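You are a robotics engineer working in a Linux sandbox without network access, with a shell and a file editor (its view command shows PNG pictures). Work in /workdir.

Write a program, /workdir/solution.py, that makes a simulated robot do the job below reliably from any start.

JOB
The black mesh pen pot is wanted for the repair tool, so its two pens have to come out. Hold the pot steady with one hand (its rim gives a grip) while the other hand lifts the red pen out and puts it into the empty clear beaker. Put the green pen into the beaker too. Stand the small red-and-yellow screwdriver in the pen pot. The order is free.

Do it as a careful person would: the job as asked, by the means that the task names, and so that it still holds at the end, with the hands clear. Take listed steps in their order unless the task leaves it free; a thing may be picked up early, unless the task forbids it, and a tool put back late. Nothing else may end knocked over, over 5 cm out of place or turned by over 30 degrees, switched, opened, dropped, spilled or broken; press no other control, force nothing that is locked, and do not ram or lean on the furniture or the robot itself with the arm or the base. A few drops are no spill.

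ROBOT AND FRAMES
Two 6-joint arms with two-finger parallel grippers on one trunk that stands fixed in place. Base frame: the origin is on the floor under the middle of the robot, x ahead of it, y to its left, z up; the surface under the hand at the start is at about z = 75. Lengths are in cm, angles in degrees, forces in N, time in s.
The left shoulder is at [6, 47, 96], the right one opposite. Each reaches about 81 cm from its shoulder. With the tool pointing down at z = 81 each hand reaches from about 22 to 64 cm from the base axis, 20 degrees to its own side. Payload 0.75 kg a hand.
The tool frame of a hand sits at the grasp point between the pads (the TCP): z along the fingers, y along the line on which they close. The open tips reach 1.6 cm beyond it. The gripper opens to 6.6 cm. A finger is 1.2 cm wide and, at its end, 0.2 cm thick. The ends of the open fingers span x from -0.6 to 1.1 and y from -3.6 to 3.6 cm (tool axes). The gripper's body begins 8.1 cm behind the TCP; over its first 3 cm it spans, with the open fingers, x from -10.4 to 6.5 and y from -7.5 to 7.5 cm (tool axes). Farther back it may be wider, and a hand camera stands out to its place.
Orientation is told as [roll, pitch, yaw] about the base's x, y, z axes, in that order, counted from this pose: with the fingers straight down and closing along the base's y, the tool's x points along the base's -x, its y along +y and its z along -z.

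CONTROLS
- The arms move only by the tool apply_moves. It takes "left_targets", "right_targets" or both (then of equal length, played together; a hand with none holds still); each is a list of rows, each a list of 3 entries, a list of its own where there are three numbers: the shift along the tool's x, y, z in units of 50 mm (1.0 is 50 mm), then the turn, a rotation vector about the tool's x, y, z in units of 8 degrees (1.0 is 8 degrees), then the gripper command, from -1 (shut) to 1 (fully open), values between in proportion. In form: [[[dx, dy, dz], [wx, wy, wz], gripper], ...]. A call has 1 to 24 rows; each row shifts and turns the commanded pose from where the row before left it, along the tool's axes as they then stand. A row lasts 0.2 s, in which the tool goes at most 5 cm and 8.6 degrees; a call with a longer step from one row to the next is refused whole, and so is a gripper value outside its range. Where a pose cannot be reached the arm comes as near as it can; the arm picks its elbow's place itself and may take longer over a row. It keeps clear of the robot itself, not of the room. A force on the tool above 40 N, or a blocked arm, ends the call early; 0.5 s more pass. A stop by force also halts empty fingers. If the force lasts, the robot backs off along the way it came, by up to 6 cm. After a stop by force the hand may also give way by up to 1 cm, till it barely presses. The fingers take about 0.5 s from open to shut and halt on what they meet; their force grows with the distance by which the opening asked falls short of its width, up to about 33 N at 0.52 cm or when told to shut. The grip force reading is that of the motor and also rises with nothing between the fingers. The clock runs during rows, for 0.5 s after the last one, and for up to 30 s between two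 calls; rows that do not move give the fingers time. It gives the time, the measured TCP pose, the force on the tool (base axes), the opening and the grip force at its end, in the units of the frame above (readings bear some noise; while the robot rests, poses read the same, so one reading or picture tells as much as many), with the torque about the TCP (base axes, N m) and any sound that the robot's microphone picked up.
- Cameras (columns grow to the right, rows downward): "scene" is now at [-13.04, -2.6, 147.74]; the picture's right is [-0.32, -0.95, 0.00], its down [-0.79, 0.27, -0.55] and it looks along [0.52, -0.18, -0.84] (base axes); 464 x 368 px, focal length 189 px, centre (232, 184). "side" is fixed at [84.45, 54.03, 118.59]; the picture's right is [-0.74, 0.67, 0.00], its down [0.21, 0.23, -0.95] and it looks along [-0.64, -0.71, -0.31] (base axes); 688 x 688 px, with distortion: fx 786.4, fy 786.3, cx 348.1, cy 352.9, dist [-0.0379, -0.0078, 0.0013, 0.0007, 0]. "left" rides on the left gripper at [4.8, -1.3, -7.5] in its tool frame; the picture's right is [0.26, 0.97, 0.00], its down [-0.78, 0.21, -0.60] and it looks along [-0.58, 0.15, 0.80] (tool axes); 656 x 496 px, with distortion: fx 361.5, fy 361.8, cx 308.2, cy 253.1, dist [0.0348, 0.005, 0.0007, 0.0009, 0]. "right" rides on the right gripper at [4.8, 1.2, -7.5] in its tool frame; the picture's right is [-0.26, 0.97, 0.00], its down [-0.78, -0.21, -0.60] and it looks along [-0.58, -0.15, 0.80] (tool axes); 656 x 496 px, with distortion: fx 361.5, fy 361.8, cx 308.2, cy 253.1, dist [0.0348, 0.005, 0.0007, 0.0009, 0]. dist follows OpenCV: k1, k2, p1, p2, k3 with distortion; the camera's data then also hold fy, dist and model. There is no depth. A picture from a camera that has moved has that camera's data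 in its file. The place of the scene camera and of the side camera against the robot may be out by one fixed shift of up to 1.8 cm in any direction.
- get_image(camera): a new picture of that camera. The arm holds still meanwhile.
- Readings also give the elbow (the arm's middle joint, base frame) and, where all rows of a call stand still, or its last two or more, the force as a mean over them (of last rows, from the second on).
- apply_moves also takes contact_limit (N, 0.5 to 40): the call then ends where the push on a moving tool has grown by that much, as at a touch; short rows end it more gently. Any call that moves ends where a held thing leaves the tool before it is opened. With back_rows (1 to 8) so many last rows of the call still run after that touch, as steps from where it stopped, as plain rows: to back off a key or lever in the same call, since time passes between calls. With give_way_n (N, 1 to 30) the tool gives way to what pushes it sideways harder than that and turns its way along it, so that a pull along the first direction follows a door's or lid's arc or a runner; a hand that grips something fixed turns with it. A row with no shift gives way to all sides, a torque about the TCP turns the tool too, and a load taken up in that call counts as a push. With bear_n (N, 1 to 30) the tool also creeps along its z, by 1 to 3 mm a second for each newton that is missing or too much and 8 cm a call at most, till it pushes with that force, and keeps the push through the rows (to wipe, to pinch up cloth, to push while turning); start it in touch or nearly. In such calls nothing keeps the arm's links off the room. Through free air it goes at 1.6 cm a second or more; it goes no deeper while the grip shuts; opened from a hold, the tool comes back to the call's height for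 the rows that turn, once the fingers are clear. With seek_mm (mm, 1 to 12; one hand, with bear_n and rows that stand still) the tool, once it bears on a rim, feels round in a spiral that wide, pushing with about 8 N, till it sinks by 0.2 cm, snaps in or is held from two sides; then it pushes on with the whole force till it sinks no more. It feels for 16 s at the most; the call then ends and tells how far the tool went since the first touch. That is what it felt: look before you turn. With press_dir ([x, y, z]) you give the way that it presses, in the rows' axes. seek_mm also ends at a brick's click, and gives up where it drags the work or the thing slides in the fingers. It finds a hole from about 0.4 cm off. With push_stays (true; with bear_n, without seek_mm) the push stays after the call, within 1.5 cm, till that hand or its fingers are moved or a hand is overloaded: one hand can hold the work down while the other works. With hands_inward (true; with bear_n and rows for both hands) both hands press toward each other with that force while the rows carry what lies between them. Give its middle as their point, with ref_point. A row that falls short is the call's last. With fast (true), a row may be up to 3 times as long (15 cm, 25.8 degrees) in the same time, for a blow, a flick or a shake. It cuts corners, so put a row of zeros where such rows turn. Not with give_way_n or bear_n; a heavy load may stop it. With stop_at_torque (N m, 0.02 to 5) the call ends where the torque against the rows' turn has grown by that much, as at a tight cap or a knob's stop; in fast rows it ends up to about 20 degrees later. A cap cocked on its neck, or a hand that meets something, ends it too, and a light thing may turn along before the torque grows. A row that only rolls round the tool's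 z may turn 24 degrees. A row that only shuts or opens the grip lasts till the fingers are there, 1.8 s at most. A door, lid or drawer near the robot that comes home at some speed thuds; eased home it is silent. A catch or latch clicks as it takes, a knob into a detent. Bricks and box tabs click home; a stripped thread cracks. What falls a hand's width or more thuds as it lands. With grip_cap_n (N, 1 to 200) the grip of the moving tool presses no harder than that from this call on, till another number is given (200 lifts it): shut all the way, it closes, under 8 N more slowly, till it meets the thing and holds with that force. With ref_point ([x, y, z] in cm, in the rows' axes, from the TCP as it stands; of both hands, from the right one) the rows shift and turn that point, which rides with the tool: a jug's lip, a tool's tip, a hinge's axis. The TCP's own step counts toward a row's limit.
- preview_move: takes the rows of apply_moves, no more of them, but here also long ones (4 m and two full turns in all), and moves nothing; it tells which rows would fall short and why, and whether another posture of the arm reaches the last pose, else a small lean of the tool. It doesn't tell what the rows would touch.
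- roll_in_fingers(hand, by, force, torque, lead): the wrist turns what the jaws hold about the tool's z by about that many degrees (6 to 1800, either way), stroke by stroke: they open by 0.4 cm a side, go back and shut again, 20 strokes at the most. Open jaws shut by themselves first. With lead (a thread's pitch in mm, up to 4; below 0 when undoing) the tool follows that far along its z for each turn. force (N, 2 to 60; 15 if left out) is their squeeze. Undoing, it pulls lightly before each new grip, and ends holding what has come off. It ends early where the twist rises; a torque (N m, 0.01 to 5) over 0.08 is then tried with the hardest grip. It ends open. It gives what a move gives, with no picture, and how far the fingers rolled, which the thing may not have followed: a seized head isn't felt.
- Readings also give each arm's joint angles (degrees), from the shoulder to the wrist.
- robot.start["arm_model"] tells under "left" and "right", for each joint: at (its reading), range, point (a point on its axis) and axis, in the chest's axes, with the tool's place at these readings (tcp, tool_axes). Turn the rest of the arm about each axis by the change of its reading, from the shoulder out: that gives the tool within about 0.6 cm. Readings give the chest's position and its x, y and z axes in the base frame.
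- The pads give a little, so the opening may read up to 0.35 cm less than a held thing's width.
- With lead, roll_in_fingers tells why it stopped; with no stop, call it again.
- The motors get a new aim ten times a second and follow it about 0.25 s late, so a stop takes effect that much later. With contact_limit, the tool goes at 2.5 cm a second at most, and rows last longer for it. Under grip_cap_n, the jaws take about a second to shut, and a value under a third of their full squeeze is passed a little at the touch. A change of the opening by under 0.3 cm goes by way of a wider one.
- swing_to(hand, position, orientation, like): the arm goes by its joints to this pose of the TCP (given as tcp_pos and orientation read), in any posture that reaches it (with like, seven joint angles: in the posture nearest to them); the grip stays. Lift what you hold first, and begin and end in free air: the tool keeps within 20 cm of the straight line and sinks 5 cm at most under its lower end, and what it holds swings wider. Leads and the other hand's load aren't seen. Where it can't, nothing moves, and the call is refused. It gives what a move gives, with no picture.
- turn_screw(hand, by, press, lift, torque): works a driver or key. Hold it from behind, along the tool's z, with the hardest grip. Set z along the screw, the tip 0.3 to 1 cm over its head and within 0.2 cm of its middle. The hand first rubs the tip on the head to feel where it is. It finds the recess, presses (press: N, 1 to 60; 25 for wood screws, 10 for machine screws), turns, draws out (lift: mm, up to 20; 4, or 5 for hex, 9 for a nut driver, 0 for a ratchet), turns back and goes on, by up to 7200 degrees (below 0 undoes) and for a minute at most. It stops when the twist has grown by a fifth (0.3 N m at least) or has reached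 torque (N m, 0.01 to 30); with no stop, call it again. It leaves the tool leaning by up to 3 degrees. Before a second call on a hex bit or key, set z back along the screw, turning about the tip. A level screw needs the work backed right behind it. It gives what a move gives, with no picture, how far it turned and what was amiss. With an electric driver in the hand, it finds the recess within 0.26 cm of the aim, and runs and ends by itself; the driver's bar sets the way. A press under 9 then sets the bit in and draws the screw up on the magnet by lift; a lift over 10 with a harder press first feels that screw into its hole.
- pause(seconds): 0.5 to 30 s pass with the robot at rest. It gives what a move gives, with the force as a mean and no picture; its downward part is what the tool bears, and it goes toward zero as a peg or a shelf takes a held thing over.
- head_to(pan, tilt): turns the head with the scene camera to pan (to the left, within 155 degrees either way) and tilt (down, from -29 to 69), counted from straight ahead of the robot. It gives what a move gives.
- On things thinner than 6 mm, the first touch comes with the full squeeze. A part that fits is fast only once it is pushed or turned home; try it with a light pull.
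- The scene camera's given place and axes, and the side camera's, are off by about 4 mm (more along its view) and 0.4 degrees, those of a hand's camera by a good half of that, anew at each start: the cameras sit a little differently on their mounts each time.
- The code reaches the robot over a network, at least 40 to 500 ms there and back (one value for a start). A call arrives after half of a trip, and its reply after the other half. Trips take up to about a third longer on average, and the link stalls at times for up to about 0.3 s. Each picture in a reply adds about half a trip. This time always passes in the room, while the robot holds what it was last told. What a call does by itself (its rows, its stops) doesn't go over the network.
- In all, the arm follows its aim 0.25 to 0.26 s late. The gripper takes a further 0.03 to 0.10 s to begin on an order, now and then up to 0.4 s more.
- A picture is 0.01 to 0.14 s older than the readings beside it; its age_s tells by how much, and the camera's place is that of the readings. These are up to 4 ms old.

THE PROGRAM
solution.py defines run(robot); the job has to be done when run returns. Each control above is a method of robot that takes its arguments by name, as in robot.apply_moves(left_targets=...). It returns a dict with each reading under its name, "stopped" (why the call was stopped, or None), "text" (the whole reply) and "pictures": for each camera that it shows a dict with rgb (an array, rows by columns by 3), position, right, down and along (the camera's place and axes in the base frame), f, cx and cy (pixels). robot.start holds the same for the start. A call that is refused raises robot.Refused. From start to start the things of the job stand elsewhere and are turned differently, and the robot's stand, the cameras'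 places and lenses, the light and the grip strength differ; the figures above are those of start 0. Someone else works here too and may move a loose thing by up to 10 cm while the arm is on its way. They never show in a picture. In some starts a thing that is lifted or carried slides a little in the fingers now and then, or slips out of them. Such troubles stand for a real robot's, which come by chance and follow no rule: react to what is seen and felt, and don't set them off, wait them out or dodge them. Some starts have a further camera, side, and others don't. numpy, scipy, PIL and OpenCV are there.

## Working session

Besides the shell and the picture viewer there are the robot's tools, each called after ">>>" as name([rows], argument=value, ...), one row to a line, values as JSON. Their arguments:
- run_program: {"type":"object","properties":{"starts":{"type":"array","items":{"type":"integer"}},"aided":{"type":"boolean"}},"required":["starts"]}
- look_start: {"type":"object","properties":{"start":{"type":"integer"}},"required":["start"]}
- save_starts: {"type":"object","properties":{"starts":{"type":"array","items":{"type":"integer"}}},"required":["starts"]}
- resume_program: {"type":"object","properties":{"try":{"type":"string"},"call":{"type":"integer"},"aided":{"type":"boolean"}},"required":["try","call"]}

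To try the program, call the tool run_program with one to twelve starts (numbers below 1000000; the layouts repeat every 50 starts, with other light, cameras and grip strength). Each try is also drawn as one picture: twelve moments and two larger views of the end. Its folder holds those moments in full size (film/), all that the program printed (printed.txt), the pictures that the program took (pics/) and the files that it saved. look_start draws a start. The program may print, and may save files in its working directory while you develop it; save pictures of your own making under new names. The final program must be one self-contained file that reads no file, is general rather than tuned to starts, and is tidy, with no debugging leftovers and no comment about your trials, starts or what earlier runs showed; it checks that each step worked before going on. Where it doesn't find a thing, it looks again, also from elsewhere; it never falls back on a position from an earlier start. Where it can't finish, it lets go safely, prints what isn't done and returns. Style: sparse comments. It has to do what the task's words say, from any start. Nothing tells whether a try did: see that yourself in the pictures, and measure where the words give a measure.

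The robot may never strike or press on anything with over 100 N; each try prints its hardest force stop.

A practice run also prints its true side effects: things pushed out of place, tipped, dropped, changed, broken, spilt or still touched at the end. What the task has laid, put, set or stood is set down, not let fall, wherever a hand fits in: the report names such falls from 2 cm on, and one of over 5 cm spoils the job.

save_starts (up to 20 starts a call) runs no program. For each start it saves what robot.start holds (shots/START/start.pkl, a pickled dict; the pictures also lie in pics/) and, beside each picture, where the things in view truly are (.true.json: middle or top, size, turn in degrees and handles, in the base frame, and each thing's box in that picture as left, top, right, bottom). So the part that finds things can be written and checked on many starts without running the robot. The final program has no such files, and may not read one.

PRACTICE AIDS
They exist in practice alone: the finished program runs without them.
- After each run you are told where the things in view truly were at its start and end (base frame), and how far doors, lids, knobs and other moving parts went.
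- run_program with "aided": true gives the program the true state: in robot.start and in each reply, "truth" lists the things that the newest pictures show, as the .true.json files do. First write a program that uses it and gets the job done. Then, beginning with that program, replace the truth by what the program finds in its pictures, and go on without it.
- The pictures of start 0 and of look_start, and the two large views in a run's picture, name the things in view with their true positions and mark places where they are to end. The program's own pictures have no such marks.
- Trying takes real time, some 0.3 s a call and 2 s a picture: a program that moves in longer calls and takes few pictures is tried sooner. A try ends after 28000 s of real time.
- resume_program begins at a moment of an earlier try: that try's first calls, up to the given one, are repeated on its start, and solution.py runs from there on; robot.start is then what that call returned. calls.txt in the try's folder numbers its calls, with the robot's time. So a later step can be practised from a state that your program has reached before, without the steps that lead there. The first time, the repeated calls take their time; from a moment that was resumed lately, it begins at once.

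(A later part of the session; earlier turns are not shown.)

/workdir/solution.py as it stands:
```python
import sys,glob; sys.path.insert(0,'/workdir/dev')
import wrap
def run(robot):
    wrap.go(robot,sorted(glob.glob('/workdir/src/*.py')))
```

```bash
cd /workdir; awk '($1>=42&&$1<=55)||($1>=117&&$1<=121)||($1>=130&&$1<=150)' runs/016_start5/trace.txt | grep -v 'track 1' | cut -c1-150; grep -h -A1 'grip .* 0\.[0-9]\|grip .* 1\.[0-3]' runs/016_start*/trace.txt | grep grip | cut -c1-80 | paste - -
```

```text
43     pen pot  q [0.82] [ 29.09 -10.68  74.8 ] d [-0.33 -0.12 -0.17] tilt [ 1.1  0.4 -1.2]
43     red pen q 0.56 [29.68 -8.14 75.27] [ 0.02 -0.51  0.86]
43 pick right green pen cost 1.6 s 12.2 pivot 19
43 close_in right cost 1.6 s 12.2 pivot 19  
45     pen pot  q [0.84] [ 29.58 -10.85  75.01] d [ 0.5  -0.17  0.11] tilt [ 1.3  0.8 -1.1]
45     track 2 red pen q 0.6 tool shift [0.03 0.05 0.16]
46       glide right [35.24 -9.9  91.61] err [ 0.05  0.01 -0.02] F [-13.9, -14.0, -3.1] gap 1.59
47     pen pot  q [0.87] [ 29.65 -10.91  75.04] d [ 0.06 -0.06  0.03] tilt [ 1.5  0.5 -0.7]
47     track 2 red pen q 0.61 tool shift [0.04 0.06 0.08]
48       glide right [35.23 -9.97 91.68] err [-0.02  0.01  0.03] F [-14.4, -13.6, -3.2] gap 1.59
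49       glide right [34.23 -9.77 89.4 ] err [0.17 0.14 0.13] F [3.3, 2.3, 5.8] gap 1.59
50       glide right [34.23 -9.77 89.4 ] err [-0.05  0.1  -0.07] F [3.2, 3.0, 4.2] gap 1.59
51       glide right [33.55 -9.64 87.84] err [0.36 0.35 0.72] F [15.5, 13.1, 13.7] gap 1.51
52       glide right [33.23 -9.57 87.11] err [0.6  0.29 1.38] F [19.4, 14.8, 24.1] gap 1.49
53       glide right [33.23 -9.57 87.11] err [0.39 0.16 1.37] F [11.8, 6.9, 29.9] gap 1.46
53 PRINT Setback: something is in the way of the right hand.
54       glide right [35.23 -9.97 91.68] err [-1.3  -0.61 -1.98] F [-13.3, -12.8, -2.2] gap 1.59
54 look_into right pen pot 
120     screwdriver q 0.77 [ 61.97 -11.05  75.11] [-0.85 -0.53  0.01]
120 PRINT Setback: row 1 steps farther than a row can; nothing moved.
120 pick right screwdriver cost 0.8 s 9.4 pivot -69
120 sink_onto right cost 0.8 s 9.4 pivot -69 
130       glide right [ 54.92 -14.12  78.14] err [ 0.05 -0.07  0.02] F [-3.8, -3.7, -6.2] gap 2.19
131       heave right -1.0 [ 54.8  -14.23  77.37] gap 2.19
132       heave right -0.45 [ 54.55 -14.4   76.73] gap 2.19
133       grip right 1.2134721376029698 gap 1.27 2.1
134       grip right 0 gap 1.13 31.4
135       heave right 2.2 [ 55.02 -14.02  78.62] gap 1.13
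136   [call 136 apply_moves stopped in row 8 (right hand): the held thing left the tool; the commanded pose is now the measured one ['stopped in row 8
136 PRINT Setback: the right arm stopped: stopped in row 8 (right hand): the held thing left the tool; the commanded pose is now the measured one.
136 stand right
137 PRINT Setback: the screwdriver is not in the fingers.
137 find_rod  screwdriver
137 look_into right pen pot  
139     pen pot  q [0.99] [ 29.49 -10.77  75.14] d [-0.15  0.06  0.16] tilt [ 1.8  1.1 -0.1]
139     screwdriver q 0.0 [27.87 -8.55 75.59] [0.04 0.01 1.  ]
141     pen pot  q [1.] [ 29.92 -10.27  75.04] d [ 0.42  0.5  -0.03] tilt [ 2.8  1.  -0.9]
141     screwdriver q 0.0 [29.15 -9.98 75.5 ] [ 0.08 -0.3   0.95]
141 look_into right beaker  
143     beaker  q [0.88] [37.88 16.74 74.57] d [0.78 0.16 0.05] tilt [ 2.3  3.3 -0.1]
143     screwdriver q 0.05 [36.66 18.08 75.05] [ 0.23 -0.36  0.9 ]
145     beaker  q [0.72] [37.95 16.86 74.81] d [0.07 0.11 0.02] tilt [ 2.7  2.7 -0.2]
145     screwdriver q 0.04 [38.52 17.37 75.27] [ 0.04 -0.29  0.96]
147     screwdriver q 0.91 [ 64.26 -10.45  75.54] [-0.8  -0.6  -0.01]
149     screwdriver q 0.91 [63.04 -9.82 75.26] [-0.81 -0.59 -0.01]
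149 pick right screwdriver cost 0.8 s 9.3 pivot -70
149 sink_onto right cost 0.8 s 9.3 pivot -70 
28       grip right 0 gap 0.65 28.5	43       grip left 0.6360042238632745 gap 0.84 6.3
44       grip left 0 gap 0.84 5.9	58       grip left 1.9 gap 1.92 0.1
73       grip left 0.5816988001069127 gap 0.78 24.2	74       grip left 0 gap 0.78 22.9
87       grip left 1.9 gap 1.89 0.1	91       grip right 2.8 gap 2.82 0.1
112       grip right 1.1988156780471095 gap 1.24 1.7	113       grip right 0 gap 1.12 27.1
126       grip right 2.64 gap 2.64 0.0	23       grip left 0 gap 0.51 14.4
41       grip left 2.8 gap 2.83 0.1	57       grip left 0 gap 0.57 13.7
69       grip right 0.7467262068828759 gap 0.81 21.0	70       grip right 0 gap 0.81 21.5
87       grip right 1.9 gap 1.89 0.0	101       grip right 0.7433699083936879 gap 0.78 21.3
102       grip right 0 gap 0.78 20.7	109       grip left 2.8 gap 2.76 0.0
125       grip right 1.9 gap 1.89 0.2	145       grip right 1.2162314206277498 gap 1.27 1.5
146       grip right 0 gap 1.1 33.4	161       grip right 2.64 gap 2.69 0.0
39       grip left 0 gap 0.54 13.6	66       grip right 0.5979607894617595 gap 0.78 24.5
67       grip right 0 gap 0.78 23.8	80       grip right 1.9 gap 1.89 0.1
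93       grip right 0.5842524155995363 gap 0.73 25.0	94       grip right 0 gap 0.73 24.8
106       grip right 1.9 gap 1.89 0.1	115       grip left 2.8 gap 2.83 0.0
133       grip right 1.2134721376029698 gap 1.27 2.1	134       grip right 0 gap 1.13 31.4
163       grip right 1.2131022955593227 gap 1.24 2.0	164       grip right 0 gap 1.08 30.1
179       grip right 2.64 gap 2.67 0.1	24       grip right 0 gap 0.61 13.9
37       grip left 0.580939625336191 gap 0.78 24.5	38       grip left 0 gap 0.78 24.6
52       grip left 1.9 gap 1.86 0.0	67       grip left 0.7139844155927687 gap 0.75 20.4
68       grip left 0 gap 0.75 20.7	84       grip left 1.9 gap 1.86 0.1
88       grip right 2.8 gap 2.81 0.1	107       grip right 1.2084260819079078 gap 1.25 1.8
108       grip right 0 gap 1.1 31.0	122       grip right 2.64 gap 2.61 0.0
```

```bash
cd /workdir; grep -B4 'left the tool' runs/009_start1/trace.txt runs/010_start3/trace.txt | cut -c1-190 | grep -v PRINT; cp solution.py dev/sol_dev.py; cat > dev/sol_pic.py <<'E'
def run(robot):
    for c in ('left','right','scene','side'):
        try: robot.get_image(camera=c)
        except Exception as e: pass
E
cp dev/sol_pic.py solution.py
```

```text
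runs/009_start1/trace.txt-100     screwdriver q 0.85 [ 58.39 -10.16  81.52] [-0.93 -0.37 -0.02]
runs/009_start1/trace.txt-100 stand right
runs/009_start1/trace.txt:101   [call 101 apply_moves stopped in row 9 (right hand): the held thing left the tool; the commanded pose is now the measured one ['stopped in row 9 (right hand):
--
runs/009_start1/trace.txt-    self.send(list(zip(*self.forward(np.array(aims))[:2])), opening)
runs/009_start1/trace.txt-    ~~~~~~~~~^^^^^^^^^^^^^^^^^^^^^^^^^^^^^^^^^^^^^^^^^^^^^^^^^^^^^^^
runs/009_start1/trace.txt-  File "/tmp/built.py", line 209, in send
runs/009_start1/trace.txt-    raise Trouble(f"the {self.name} arm stopped: {reply['stopped'] or 'out of reach'}")
runs/009_start1/trace.txt:Trouble: the right arm stopped: stopped in row 9 (right hand): the held thing left the tool; the commanded pose is now the measured one
--
runs/010_start3/trace.txt-248       glide right [ 48.93 -14.68  78.31] err [-0.09  0.07 -0.07] F [11.3, 8.5, -5.3] gap 2.39
runs/010_start3/trace.txt-249       glide right [ 49.19 -14.5   76.34] err [0.19 0.08 0.58] F [-11.6, -9.1, 6.7] gap 2.39
runs/010_start3/trace.txt-250       glide right [ 49.19 -14.5   76.34] err [0.28 0.13 0.57] F [0.1, -0.2, 11.5] gap 2.39
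runs/010_start3/trace.txt-251       grip right 0 gap 1.08 30.4
runs/010_start3/trace.txt:252   [call 252 apply_moves stopped in row 9 (right hand): the held thing left the tool; the commanded pose is now the measured one ['stopped in row 9 (right hand):
```

>>> resume_program(try="016_start4", call=34)

```text
start 4: the program ran to its end; ended at 80 s after 4 calls; force stops 0; side effects: pen red is still touched; pen pot is still touched; picture: runs/017_start4/film.png
truly, at the start (base frame, cm): pen pot middle [26.8, -6.3, 79.9], turned -83.0 degrees; pen middle [26.1, -7.2, 81.4], turned -82.0 degrees; beaker top [30.6, 15.4, 75.4], turned -26.0 degrees; pen middle [27.9, -6.9, 81.4], turned -86.0 degrees; red screwdriver middle [53.1, -12.2, 75.7], turned -151.0 degrees; pen pot top [26.8, -6.3, 75.4], turned -83.0 degrees; lab beaker middle [30.4, 15.5, 79.7], turned -26.0 degrees; pair of tweezers middle [43.2, -19.9, 75.5], turned -134.0 degrees; tweezer leg middle [42.8, -21.1, 75.5], turned to -0.0 degrees (shut 0.0, open 4.0); thumb stick middle [42.6, -2.0, 78.2], turned to -0.0 degrees (shut 0.0, open 20.0); ribbon cable middle [45.4, -4.3, 77.7], turned to 0.1 degrees (shut 0.0, open 50.0); ribbon loop middle [47.1, -5.3, 78.1], turned to -0.0 degrees (shut 0.0, open 50.0); flex contact pad middle [49.6, -7.7, 78.3], turned to 1.5 degrees (shut 0.0, open 50.0); swivel cap middle [47.9, -15.1, 75.8], turned to -0.0 degrees (shut 0.0, open 360.0); worn battery pack middle [41.8, -4.4, 75.3], turned -34.0 degrees; inner frame middle [49.3, -19.3, 75.7], turned -123.0 degrees
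truly, at the end (base frame, cm): pen pot middle [27.2, -6.5, 79.9], turned -77.0 degrees; pen middle [26.9, -6.9, 81.5], turned -71.0 degrees; beaker top [30.6, 15.4, 75.4], turned -26.0 degrees; pen middle [28.2, -7.0, 81.4], turned -83.0 degrees; red screwdriver middle [53.1, -12.2, 75.7], turned -151.0 degrees; pen pot top [27.2, -6.5, 75.4], turned -77.0 degrees; thumb stick middle [42.6, -2.0, 78.2], turned to -0.0 degrees (shut 0.0, open 20.0); worn battery pack middle [41.8, -4.4, 75.3], turned -34.0 degrees; ribbon cable middle [45.4, -4.3, 77.7], turned to 0.1 degrees (shut 0.0, open 50.0); lab beaker middle [30.4, 15.5, 79.7], turned -26.0 degrees; ribbon loop middle [47.1, -5.3, 78.1], turned to -0.0 degrees (shut 0.0, open 50.0); opened gamepad middle [46.6, -1.7, 76.6], turned -90.0 degrees; thumb stick middle [48.7, 1.1, 78.3], turned to -0.0 degrees (shut 0.0, open 20.0); pair of tweezers middle [43.2, -19.9, 75.5], turned -134.0 degrees; tweezer leg middle [42.8, -21.1, 75.5], turned to -0.0 degrees (shut 0.0, open 4.0); flex contact pad middle [49.6, -7.7, 78.3], turned to 1.5 degrees (shut 0.0, open 50.0)
truly, parts that move: tweezer leg turns from 0 (shut) to 4 (open) degrees: -0 at the start, -0 to -0 on the way, -0 at the end; thumb stick turns from 0 (shut) to 20 (open) degrees: -0 at the start, -0 to -0 on the way, -0 at the end; ribbon cable turns from 0 (shut) to 50 (open) degrees: 0.1 at the start, 0.1 to 0.1 on the way, 0.1 at the end; ribbon loop turns from 0 (shut) to 50 (open) degrees: -0 at the start, -0 to -0 on the way, -0 at the end; flex contact pad turns from 0 (shut) to 50 (open) degrees: 1.5 at the start, 1.5 to 1.5 on the way, 1.5 at the end; swivel cap turns from 0 (shut) to 360 (open) degrees: -0 at the start, -0 to -0 on the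 way, -0 at the end; thumb stick turns from 0 (shut) to 20 (open) degrees: -0 at the start, -0 to -0 on the way, -0 at the end; thumb stick turns from 0 (shut) to 20 (open) degrees: -0 at the start, -0 to -0 on the way, -0 at the end
```

>>> resume_program(try="016_start5", call=51)

```text
start 5: the program ran to its end; ended at 108 s after 4 calls; force stops 0; side effects: pen red is still touched; pen pot is still touched; picture: runs/018_start5/film.png
truly, at the start (base frame, cm): pen pot middle [29.5, -9.6, 79.9], turned 17.0 degrees; pen middle [30.5, -10.2, 81.4], turned 17.0 degrees; beaker top [37.6, 17.2, 75.4], turned 92.0 degrees; pen middle [29.9, -8.5, 81.4], turned 14.0 degrees; red screwdriver middle [58.1, -12.2, 75.7], turned -151.0 degrees; pen pot top [29.5, -9.6, 75.4], turned 17.0 degrees; lab beaker middle [37.6, 17.0, 79.7], turned 92.0 degrees; thumb stick middle [47.6, -2.0, 78.2], turned to -0.0 degrees (shut 0.0, open 20.0); thumb stick middle [53.7, 1.1, 78.3], turned to -0.0 degrees (shut 0.0, open 20.0); ribbon cable middle [50.4, -4.3, 77.7], turned to 0.1 degrees (shut 0.0, open 50.0); opened gamepad middle [51.6, -1.7, 76.6], turned -90.0 degrees; worn battery pack middle [46.8, -4.4, 75.3], turned -34.0 degrees; ribbon loop middle [52.1, -5.3, 78.1], turned to -0.0 degrees (shut 0.0, open 50.0); flex tail middle [57.3, -2.4, 78.4], turned to -0.0 degrees (shut 0.0, open 50.0); flex contact pad middle [54.6, -7.7, 78.3], turned to 1.5 degrees (shut 0.0, open 50.0); key board middle [55.6, -4.1, 77.2], turned -90.0 degrees
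truly, at the end (base frame, cm): pen pot middle [29.5, -9.9, 79.9], turned 16.0 degrees; pen middle [30.3, -10.3, 81.3], turned 21.0 degrees; beaker top [37.6, 17.2, 75.4], turned 92.0 degrees; pen middle [29.9, -9.0, 81.4], turned 11.0 degrees; red screwdriver middle [58.1, -12.2, 75.7], turned -151.0 degrees; pen pot top [29.5, -10.0, 75.4], turned 16.0 degrees; thumb stick middle [47.6, -2.0, 78.2], turned to -0.0 degrees (shut 0.0, open 20.0); worn battery pack middle [46.8, -4.4, 75.3], turned -34.0 degrees; ribbon cable middle [50.4, -4.3, 77.7], turned to 0.1 degrees (shut 0.0, open 50.0); ribbon loop middle [52.1, -5.3, 78.1], turned to -0.0 degrees (shut 0.0, open 50.0); pair of tweezers middle [48.2, -19.9, 75.5], turned -134.0 degrees; tweezer leg middle [47.8, -21.1, 75.5], turned to -0.0 degrees (shut 0.0, open 4.0); opened gamepad middle [51.6, -1.7, 76.6], turned -90.0 degrees; flex contact pad middle [54.6, -7.7, 78.3], turned to 1.5 degrees (shut 0.0, open 50.0); swivel cap middle [52.9, -15.1, 75.8], turned to -0.0 degrees (shut 0.0, open 360.0); thumb stick middle [53.7, 1.1, 78.3], turned to -0.0 degrees (shut 0.0, open 20.0)
truly, parts that move: thumb stick turns from 0 (shut) to 20 (open) degrees: -0 at the start, -0 to -0 on the way, -0 at the end; thumb stick turns from 0 (shut) to 20 (open) degrees: -0 at the start, -0 to -0 on the way, -0 at the end; ribbon cable turns from 0 (shut) to 50 (open) degrees: 0.1 at the start, 0.1 to 0.1 on the way, 0.1 at the end; ribbon loop turns from 0 (shut) to 50 (open) degrees: -0 at the start, -0 to -0 on the way, -0 at the end; flex tail turns from 0 (shut) to 50 (open) degrees: -0 at the start, -0 to -0 on the way, -0 at the end; flex contact pad turns from 0 (shut) to 50 (open) degrees: 1.5 at the start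, 1.5 to 1.5 on the way, 1.5 at the end; tweezer leg turns from 0 (shut) to 4 (open) degrees: -0 at the start, -0 to -0 on the way, -0 at the end; iron's power key slides from 0 (shut) to 2 (open) mm: -0 at the start, -0 to -0 on the way, -0 at the end
```

```bash
cd /workdir; cp dev/sol_dev.py solution.py; ls; ls dev; wc -l src/*.py; cat solution.py
```

```text
dev
pics
runs
shots
solution.py
src
start0
__pycache__
all.sh
collect.py
data.py
dims.py
e1.py
ed.py
fing.py
fric.py
geo.py
k0.py
lib0.py
m1.png
m2.png
m3.png
map.pkl
mapb.py
mont.py
ovl.py
pnp.py
prof.py
prof2.py
rp.py
rtouch.py
sol_dev.py
sol_pic.py
t1.py
t2.py
t3.py
thard.py
theld.py
tplan.py
trod.py
truth.py
tshape.py
wrap.py
x_touch.py
   94 src/a_base.py
  173 src/b_arm.py
  168 src/d_view.py
   77 src/e_vessel.py
  196 src/f_rod.py
  258 src/g_plan.py
  145 src/h_look.py
  243 src/i_job.py
 1354 total
import sys,glob; sys.path.insert(0,'/workdir/dev')
import wrap
def run(robot):
    wrap.go(robot,sorted(glob.glob('/workdir/src/*.py')))
```

```bash
cd /workdir; cat src/a_base.py src/b_arm.py
```

```text
"""Move two pens from the mesh pot to the beaker, then stand the screwdriver in the pot.

Lengths are in cm and angles in radians. The arms' readings are only roughly true, so every
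grasp and every placing is aimed by fitting a model of the thing to the hand camera's picture.
"""
import cv2
import numpy as np
from numpy.linalg import norm
from scipy.linalg import block_diag
from scipy.spatial.transform import Rotation

DEG = np.pi / 180
UP = np.array([0.0, 0.0, 1.0])
TABLE = 75.0
STAND_FRONT, STAND_TOP = 17.0, 83.5
CLUTTER_FRONT, CLUTTER_TOP = 38.0, 78.7
FULL_GAP = 6.6
RNG = np.random.default_rng(0)


class Trouble(Exception):
    """A step did not work out."""


class NoRoom(Trouble):
    """No free pose or way was found."""


def unit(v):
    v = np.asarray(v, float)
    return v / np.maximum(norm(v, axis=-1, keepdims=True), 1e-9)


def dot(a, b):
    return np.sum(a * b, axis=-1)


def turned(R, v):
    return np.einsum("...ij,...j->...i", R, v)


def inverse(R):
    return np.swapaxes(R, -1, -2)


def rotation(vector):
    vector = np.asarray(vector, float)
    return Rotation.from_rotvec(vector.reshape(-1, 3)).as_matrix().reshape(vector.shape + (3,))


def rotvec(R):
    return Rotation.from_matrix(R).as_rotvec()


def about(axis, angle):
    return rotation(np.multiply.outer(angle, np.eye(3)[axis]))


def frame(z, x):
    z = unit(z)
    y = unit(np.cross(z, x))
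    return np.stack(np.broadcast_arrays(np.cross(y, z), y, z), -1)


def heading(azimuth, lean=np.pi / 2):
    """The unit vector that leans from the vertical toward an azimuth."""
    parts = np.cos(azimuth) * np.sin(lean), np.sin(azimuth) * np.sin(lean), np.cos(lean)
    return np.stack(np.broadcast_arrays(*parts), -1)


def angle_between(a, b):
    return np.arccos(np.clip(dot(unit(a), unit(b)), -1, 1))


def outside(a, b):
    """Signed distance from the corner region a < 0, b < 0."""
    return np.hypot(np.maximum(a, 0), np.maximum(b, 0)) + np.minimum(np.maximum(a, b), 0)


def shortfall(value, wanted):
    return np.maximum(wanted - value, 0)


def distances(a, b):
    square = dot(a, a)[..., :, None] + dot(b, b)[..., None, :] - 2 * a @ inverse(b)
    return np.sqrt(np.maximum(square, 0))


def azimuths(n):
    return RNG.uniform(0, 2 * np.pi, n)


def disc(n, radius):
    return heading(azimuths(n)) * radius * np.sqrt(RNG.uniform(size=(n, 1)))
# ---------------------------------------------------------------- arms

# Spheres (x, y, z, radius) in the tool frame: camera housing, hand camera, wrist and rail.
HAND_BODY = np.array(
    [[x, y, z, 1.9] for x, z in ((-9.2, -11.2), (-7.2, -12.2)) for y in (-1, 1)]
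    + [[-4.7, 0, -12.8, 1.7], [5.3, -1.3, -8.1, 1.1], [5.3, 1.3, -8.1, 1.1]]
    + [[-0.4, 0, -12, 3.2], [0, 0, -16, 3.2], [0, 0, -20, 3.6]]
    + [[0, y, -9.2, 2.0] for y in np.linspace(-6.1, 6.1, 6)]
    + [[x, y, -10.2, 1.3] for x in (-2, 2) for y in (-3, 3)])
FINGER = np.array([
    [0.3, 0.2, 1.1, 0.65], [0.2, 0.4, 0.1, 0.85], [0.1, 0.8, -1.2, 1.15], [-0.9, 1.3, -2.8, 1.1],
    [0.8, 1.3, -2.8, 1.1], [-1.4, 1.7, -4.8, 1.5], [1.4, 1.7, -4.8, 1.5], [0, 1.7, -6.8, 2.1]])
FOREARM, HOUSING, FINGERS_AND_LOAD = slice(0, 7), slice(11, 15), slice(11 + len(HAND_BODY), None)
TIP, PINCH = np.array([0.3, 0.0, 1.67]), np.array([0.3, 0.0, 1.22])
# How far friction lets each joint trail its command, and what each cm of outreach adds.
PLAY = np.array([0.03, 0.3, 0.3, 0.2, 0.2, 0.1]) * DEG
PLAY_PER_CM = np.array([0, 0.016, 0, 0, 0, 0]) * DEG
EFFORT = np.array([1, 1, 1, 0.6, 0.5, 0.35])


def finger_frame(p, R, gap, points):
    """How far points lie beyond the fingers' edges, their pads and their tips."""
    x, y, z = np.moveaxis((points - p[..., None, :]) @ R - TIP, -1, 0)
    return 0.96 * np.maximum(x - 0.5 + 0.21 * z, -x - 0.5 + 0.35 * z), abs(y) - gap / 2, z


def finger_room(p, R, gap, spheres):
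    """Clearance between the two wedge-shaped fingers and some spheres."""
    x, y, z = finger_frame(p, R, gap, spheres[:, :3])
    through = np.maximum(-0.097 * z - y, 0.93 * (y - 0.27 + 0.4 * z))
    return (outside(outside(x, through), z) - spheres[:, 3]).min(-1)


def bite(p, R, gap, points):
    """How deep the best placed of some points lies in the space that the fingers close on."""
    x, y, z = finger_frame(p, R, gap, points)
    return -outside(outside(x, y - 0.13), z).min(-1)


class Arm:
    """Kinematics, shape and motion of one arm."""

    def __init__(self, robot, name):
        self.robot, self.name = robot, name
        model = robot.start["arm_model"][name]
        points = np.array(model["point"])
        self.shoulder = points[1] + robot.start["chest position"]
        sign = np.sign(model["axis"][0][2])
        self.signs = np.array([sign, 1, 1, sign, 1, sign])
        self.limits = np.delete(model["range"], 2, 0) * DEG
        self.limits[4, 0] = 10 * DEG
        self.upper, self.fore = norm(points[3] - points[1]), norm(points[5] - points[3])
        self.length = norm(model["tcp"] - points[5])
        self.crook = np.arctan2(*np.array([[1, 0, 0], [0, 0, 1]]) @ about(
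            2, -sign * model["at"][0] * DEG) @ (points[3] - points[1])) - model["at"][1] * DEG
        self.read(robot.start)
        self.command = self.p, self.R
        self.slack = np.zeros(6)
        self.tilt = np.zeros(3)
        self.opening = FULL_GAP
        self.load = self.way_out = None

    def read(self, reply):
        self.p = np.array(reply[self.name + "_tcp_pos"], float)
        self.R = Rotation.from_euler(
            "xyz", reply[self.name + "_orientation"], degrees=True).as_matrix() * [-1, 1, -1]
        self.gap = reply[self.name + "_finger_gap"]
        self.q = self.solve(self.p, self.R)

    def forward(self, q):
        """TCP, tool axes, elbow and wrist at joint angles q."""
        q = np.moveaxis(q, -1, 0)
        elbow = self.shoulder + self.upper * heading(q[0], q[1] + self.crook)
        wrist = elbow + self.fore * heading(q[0], q[1] + q[2])
        R = about(2, q[0]) @ about(1, q[1] + q[2]) @ about(2, q[3])
        R = R @ about(1, q[4]) @ about(2, q[5])
        return wrist + self.length * R[..., 2], R, elbow, wrist

    def solve(self, p, R):
        w = p - self.length * R[..., 2] - self.shoulder
        cosine = (dot(w, w) - self.upper ** 2 - self.fore ** 2) / (2 * self.upper * self.fore)
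        bend = np.arccos(np.clip(cosine, -1, 1))
        waist = np.arctan2(w[..., 1], w[..., 0])
        lift = np.arctan2(norm(w[..., :2], axis=-1), w[..., 2]) - np.arctan2(
            self.fore * np.sin(bend), self.upper + self.fore * np.cos(bend))
        M = inverse(about(2, waist) @ about(1, lift + bend)) @ R
        return np.stack([waist, lift - self.crook, bend + self.crook,
                         np.arctan2(M[..., 1, 2], M[..., 0, 2]),
                         np.arccos(np.clip(M[..., 2, 2], -1, 1)),
                         np.arctan2(M[..., 2, 1], -M[..., 2, 0])], -1)

    def leeway(self, q):
        """How far the posture is from a joint's end, a straight wrist or full stretch."""
        ends = np.minimum(q - self.limits[:, 0], self.limits[:, 1] - q).min(-1) - 6 * DEG
        return np.minimum(ends, q[..., 2] - self.crook - 18 * DEG)

    def spheres(self, q, gap=None):
        """Centres and radii: links, body of the hand, fingers, load."""
        p, R, elbow, wrist = self.forward(q)
        finger = FINGER + [0, (self.gap if gap is None else gap) / 2, 0, 0]
        load = [self.load.spheres()] if self.load else []
        local = np.vstack([HAND_BODY, finger, finger * [1, -1, 1, 1]] + load)
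        hand = p[..., None, :] + local[:, :3] @ inverse(R)
        t = np.linspace(0.15, 1, 7)[:, None]
        fore = wrist[..., None, :] * (1 - t) + elbow[..., None, :] * t
        upper = elbow[..., None, :] * (1 - t[::2]) + self.shoulder * t[::2]
        return np.concatenate([fore, upper, hand], -2), np.r_[[3.8] * 7, [5] * 4, local[:, 3]]

    def send(self, poses, opening=None, rest=2, **options):
        """Lead the commanded pose through the poses."""
        self.opening = self.opening if opening is None else opening
        grip = float(np.clip(2 * self.opening / FULL_GAP - 1, -1, 1))
        rows, (p0, R0) = [], self.command
        for p, R in poses + [poses[-1] if poses else self.command] * rest:
            turn = rotvec(R0.T @ R) / (8 * DEG)
            rows.append([(R0.T @ (p - p0) / 5).tolist(), turn.tolist(), grip])
            p0, R0 = p, R
        for first in range(0, len(rows), 24):
            targets = {self.name + "_targets": rows[first:first + 24]}
            reply = self.robot.apply_moves(**targets, **options)
            self.read(reply)
            if reply["stopped"] or "out of reach" in reply["text"]:
                self.command, self.slack = (self.p, self.R), np.zeros(6)
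                raise Trouble(f"the {self.name} arm stopped: {reply['stopped'] or 'out of reach'}")
        self.command = p0, R0

    def lead(self, postures, opening=None):
        """Go through postures, aiming past each by the joints' play."""
        bias = self.solve(*self.command) - self.q - self.slack
        aims, last = [], self.q
        for q in postures:
            moving = abs(q - last) > np.where((q - last) * self.slack > 0, 1e-6, 0.08 * DEG)
            play = PLAY + PLAY_PER_CM * norm((self.forward(q)[3] - self.shoulder)[:2])
            self.slack = np.where(moving, np.sign(q - last) * play, self.slack)
            last = np.where(moving, q, last)
            aims.append(last + bias + self.slack)
        self.send(list(zip(*self.forward(np.array(aims))[:2])), opening)

    def follow(self, corners, opening=None):
        """Go straight in joint space from one posture to the next."""
        postures, q = [], self.q
        for goal in corners:
            p, R = self.forward(np.linspace(q, goal, 21))[:2]
            shift = norm(np.diff(p, axis=0), axis=1).max() / (2.0 if self.load else 3.0)
            turn = max(norm(rotvec(inverse(R[:-1]) @ R[1:]), axis=1).max(), max(abs(goal - q)) / 20)
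            count = int(20 * max(shift, turn / (5.5 * DEG))) + 1
            postures += list(np.linspace(q, goal, count + 1)[1:])
            q = goal
        self.lead(postures, opening)

    def glide(self, p, R, step=1.0, opening=None):
        """Go along a straight line."""
        turn = rotvec(R @ self.R.T)
        count = int(max(norm(p - self.p) / step, norm(turn) / (4 * DEG))) + 1
        t = np.arange(1, count + 1)[:, None] / count
        self.lead(self.solve(self.p + t * (p - self.p), rotation(t * turn) @ self.R), opening)

    def settle(self, p, R, step=1.0, tries=3):
        for _ in range(tries):
            if norm(p - self.p) > 0.17:
                self.glide(p, R, step)

    def raised(self, q, height):
        """The posture in which the shoulder alone has raised the hand."""
        return q - np.eye(6)[1] * height / norm((self.forward(q)[0] - self.shoulder)[:2])

    def heave(self, height, step=0.15):
        """Raise or lower the hand slowly by one joint, so that no other's play comes in."""
        count = int(abs(height) / step) + 1
        self.lead(np.linspace(self.q, self.raised(self.q, height), count + 1)[1:])

    def grip(self, opening, force=200):
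        self.send([], opening, rest=6, grip_cap_n=force)
```

```bash
cd /workdir; cat src/i_job.py
```

```text
# ---------------------------------------------------------------- the job

EMPTY_GAP = 0.13
PATIENCE = 10


class Job(Lookout):
    def __init__(self, robot):
        super().__init__(robot)
        self.arms = [self.left, self.right]
        self.goals = dict(zip(self.rods, (self.beaker, self.beaker, self.pot)))
        self.setbacks = dict.fromkeys(self.rods, 0)
        self.taken = None
        self.hold_is_new = False

    def line_up(self, arm, plan, standoff, look):
        """Stand off from a plan's pose, which follows the shift that look(view) finds."""
        total = np.zeros(3)
        for _ in range(4):
            shift = look(self.snap(arm))
            plan.p, total = plan.p + shift, total + shift
            if norm(total) > 2.5:
                raise Trouble("the target has moved")
            steady = norm(shift) < 0.3 and norm(plan.p + standoff - arm.p) < 0.6
            arm.glide(plan.p + standoff, rotation(-arm.tilt) @ plan.R)
            arm.way_out = plan.p + plan.entry
            if steady:
                break

    def close_in(self, arm, plan, gap, look, tolerance=0.7):
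        self.go(arm, plan.q[0], gap)
        self.line_up(arm, plan, plan.entry, look)
        R = rotation(-arm.tilt) @ plan.R
        arm.settle(plan.p + 2.5 * unit(plan.entry), R, tries=2)
        arm.glide(plan.p + 0.8 * unit(plan.entry), R, step=0.5)
        arm.settle(plan.p, R, step=0.3, tries=1 if arm.load else 2)
        if norm(plan.p - arm.p) > tolerance:
            raise Trouble(f"something is in the way of the {arm.name} hand")

    def sink_onto(self, arm, plan, look):
        """Bring the fingertips down to the table without pressing on what covers it."""
        self.go(arm, plan.q[0], 2 * TABLE_GAP)
        arm.tilt = np.zeros(3)
        above = arm.forward(arm.raised(plan.q[1], 1.4))[0] - plan.p
        self.line_up(arm, plan, plan.entry, look)
        arm.opening = TABLE_GAP
        self.line_up(arm, plan, above, look)
        arm.settle(plan.p + above, plan.R)
        aim = arm.p[2]
        while arm.p[2] - aim < 1.4:
            before, step = arm.p, min(0.7 * (plan.p[2] - arm.p[2]), -0.1)
            arm.heave(step)
            aim += step
            if arm.p[2] - plan.p[2] < (0.25 if norm(arm.p - before) < 0.04 else 0.08):
                return
        raise Trouble(f"something is under the {arm.name} hand")

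    def back_out(self, arm):
        way, arm.way_out = arm.way_out, None
        if way is not None:
            arm.glide(way, arm.R)

    def hold_pot(self):
        for arm in self.arms:
            self.rest(arm)
        plans, arm = min(((self.holds(arm), arm) for arm in self.arms),
                         key=lambda option: option[0].least())
        plan, planned = plans.first("to hold the pot"), self.pot.foot
        self.inspect(arm, self.pot, near=plan.q[0])
        if norm(self.pot.foot - planned) > 2.5:
            self.look_into(arm, self.pot, self.contents(self.pot))
            raise Trouble("the pot has moved")
        plan.p = plan.p + self.pot.foot - planned

        def look(view):
            before = self.pot.foot
            if not self.spot_vessel(view, arm, self.pot):
                raise Trouble("the pot's rim is not in sight")
            return self.pot.foot - before

        self.close_in(arm, plan, RIM_GAP, look)
        self.holder, self.hold_is_new = arm, True
        arm.grip(0, force=12)
        if not EMPTY_GAP < arm.gap < 1.2:
            self.release_pot()
            raise Trouble("the fingers missed the pot's rim")

    def release_pot(self):
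        if self.holder:
            arm, self.holder = self.holder, None
            arm.grip(RIM_GAP)
            self.back_out(arm)

    def check_load(self, arm, view):
        """Make sure that the rod is still held, and see how it sits in the fingers."""
        rod = arm.load
        if arm.gap < EMPTY_GAP:
            rod.foot, rod.place, arm.load = arm.p + arm.R @ rod.at(6), None, None
            raise Trouble(f"the {rod.name} is not in the fingers")
        x, cover = rod.fit_held(view, rod)
        if cover > 15:
            rod.put(x, arm)

    def pick(self, arm, rod, plan):
        place = rod.place
        neighbours = [other for other in self.rods if other.place is place and other is not rod]

        def look(view):
            point, axis = rod.at(plan.s), rod.axis
            if not self.follow_rod(view, arm, rod):
                raise Trouble(f"the {rod.name} is not where it was")
            if angle_between(rod.axis, axis) > 12 * DEG:
                raise Trouble(f"the {rod.name} has turned")
            turn = rotation(np.cross(axis, rod.axis) * (place is ON_TABLE))
            plan.R = turn @ plan.R
            return rod.at(plan.s) + turn @ (plan.p - point) - plan.p

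        if place is ON_TABLE:
            self.sink_onto(arm, plan, look)
        else:
            self.close_in(arm, plan, PEN_GAP, look)
        gap, p, R = arm.opening, arm.p, arm.R
        arm.grip(2 * rod.radius(plan.s) - 0.1)
        arm.grip(0)
        if not EMPTY_GAP < arm.gap < 2 * rod.girth + 0.1:
            arm.grip(max(gap, arm.gap + 0.9))
            raise Trouble(f"the fingers missed the {rod.name}")
        self.taken, self.hold_is_new = plan, False
        rod.foot, rod.axis = plan.R.T @ (rod.foot - p), plan.R.T @ rod.axis
        rod.foot[1] -= rod.at(plan.s)[1]
        rod.place, arm.load, arm.way_out = arm, rod, p + plan.exit
        if place is ON_TABLE:
            return arm.heave(2.2)
        arm.glide(p + 0.3 * plan.exit, R, step=0.5)
        self.back_out(arm)
        for other in neighbours:
            view = self.snap(arm)
            if other.fit_held(view, rod)[1] > 2 * max(rod.fit_held(view, rod)[1], 10):
                poses = rod.at([0, 1]).ravel(), other.at([0, 1]).ravel()
                other.put(poses[0], arm)
                rod.put(poses[1], place)
                rod = arm.load = other

    def stand(self, arm):
        rod, vessel = arm.load, self.goals[arm.load]
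        if not self.holder:
            self.rest(self.other(arm))
        self.check_load(arm, self.snap(arm))
        plan = self.placings(arm, rod, vessel).first(f"over the {vessel.name}")
        self.check_load(arm, self.inspect(arm, vessel, near=plan.q[0]))
        plan, axis = self.placings(arm, rod, vessel).first(f"over the {vessel.name}"), rod.axis

        def look(view):
            before = vessel.foot - plan.R @ rod.foot
            self.check_load(arm, view)
            if angle_between(rod.axis, axis) > 8 * DEG:
                raise Trouble(f"the {rod.name} has turned in the fingers")
            if not self.spot_vessel(view, arm, vessel) and vessel.shown(view, arm.tilt) > 45:
                raise Trouble(f"the {vessel.name} is not under the hand")
            return vessel.foot - plan.R @ rod.foot - before

        self.close_in(arm, plan, None, look, tolerance=1.2)
        arm.grip(rod.free_gap)
        rod.foot, rod.axis = arm.p + plan.R @ rod.foot, plan.R @ rod.axis
        rod.place, arm.load, arm.way_out = vessel, None, arm.p + plan.exit
        self.back_out(arm)
        self.look_into(arm, vessel, self.contents(vessel))

    def take(self, arms, rods):
        place = rods[0].place
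        if place is not ON_TABLE:
            self.look_into(arms[0], place, self.contents(place))
        options = [(self.rod_grasps(arm, rod, alone=not self.holder), arm, rod)
                   for arm in arms for rod in rods if rod.place is place]
        if not options:
            raise Trouble(f"the {rods[0].name} is not where it was")
        plans, arm, rod = min(options, key=lambda option: option[0].least() + rods.index(option[2]))
        if not self.holder:
            self.rest(self.other(arm))
        elif plans.least() > 6 and not self.hold_is_new:
            return self.release_pot()
        return self.pick(arm, rod, plans.first(f"to take the {rod.name}"))

    def step(self, todo):
        """Do the next thing that the state of the bench calls for."""
        free = [arm for arm in self.arms if arm is not self.holder]
        for arm in free:
            self.back_out(arm)
        for vessel in self.vessels:
            if vessel.foot is None:
                return self.find_vessel(free, vessel)
        for arm in free:
            if arm.load:
                return self.stand(arm)
        rods = [rod for rod in todo if rod.place is self.pot] or todo[:1]
        if rods[0].place is not self.pot and self.holder:
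            return self.release_pot()
        if rods[0].place is None:
            return self.find_rod(free, rods[0])
        if rods[0].place is self.pot and not self.holder:
            return self.hold_pot()
        return self.take(free, rods)

    def undone(self):
        return [rod for rod in self.rods if rod.place is not self.goals[rod]]

    def attempt(self, action, *args):
        """Run an action; returns what went wrong, if anything."""
        try:
            action(*args)
        except (Trouble, self.robot.Refused) as trouble:
            print(f"Setback: {trouble}.")
            return trouble
        return None

    def put_back(self, arm):
        """Return a rod that cannot be placed to where it was taken from."""
        if arm.load:
            self.go(arm, self.taken.q[2])
            self.attempt(arm.glide, self.taken.p + 0.5 * UP, self.taken.R)
            arm.grip(arm.load.free_gap)
            arm.load, arm.way_out = None, arm.p + self.taken.entry

    def run(self):
        for arm in self.arms:
            calibrate(arm, self.robot.start["pictures"][arm.name])
        while todo := [rod for rod in self.undone() if self.setbacks[rod] < PATIENCE]:
            trouble = self.attempt(self.step, todo)
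            self.setbacks[todo[0]] += 1 if trouble else 0.1
            if isinstance(trouble, NoRoom):
                self.attempt(self.release_pot)
        self.attempt(self.release_pot)
        for action in (self.put_back, self.back_out, self.rest):
            for arm in self.arms:
                self.attempt(action, arm)
        for rod in self.undone():
            print(f"Not done: the {rod.name} is not in the {self.goals[rod].name}.")
        if not self.undone():
            print("Done: both pens are in the beaker and the screwdriver stands in the pen pot.")


def run(robot):
    Job(robot).run()
```

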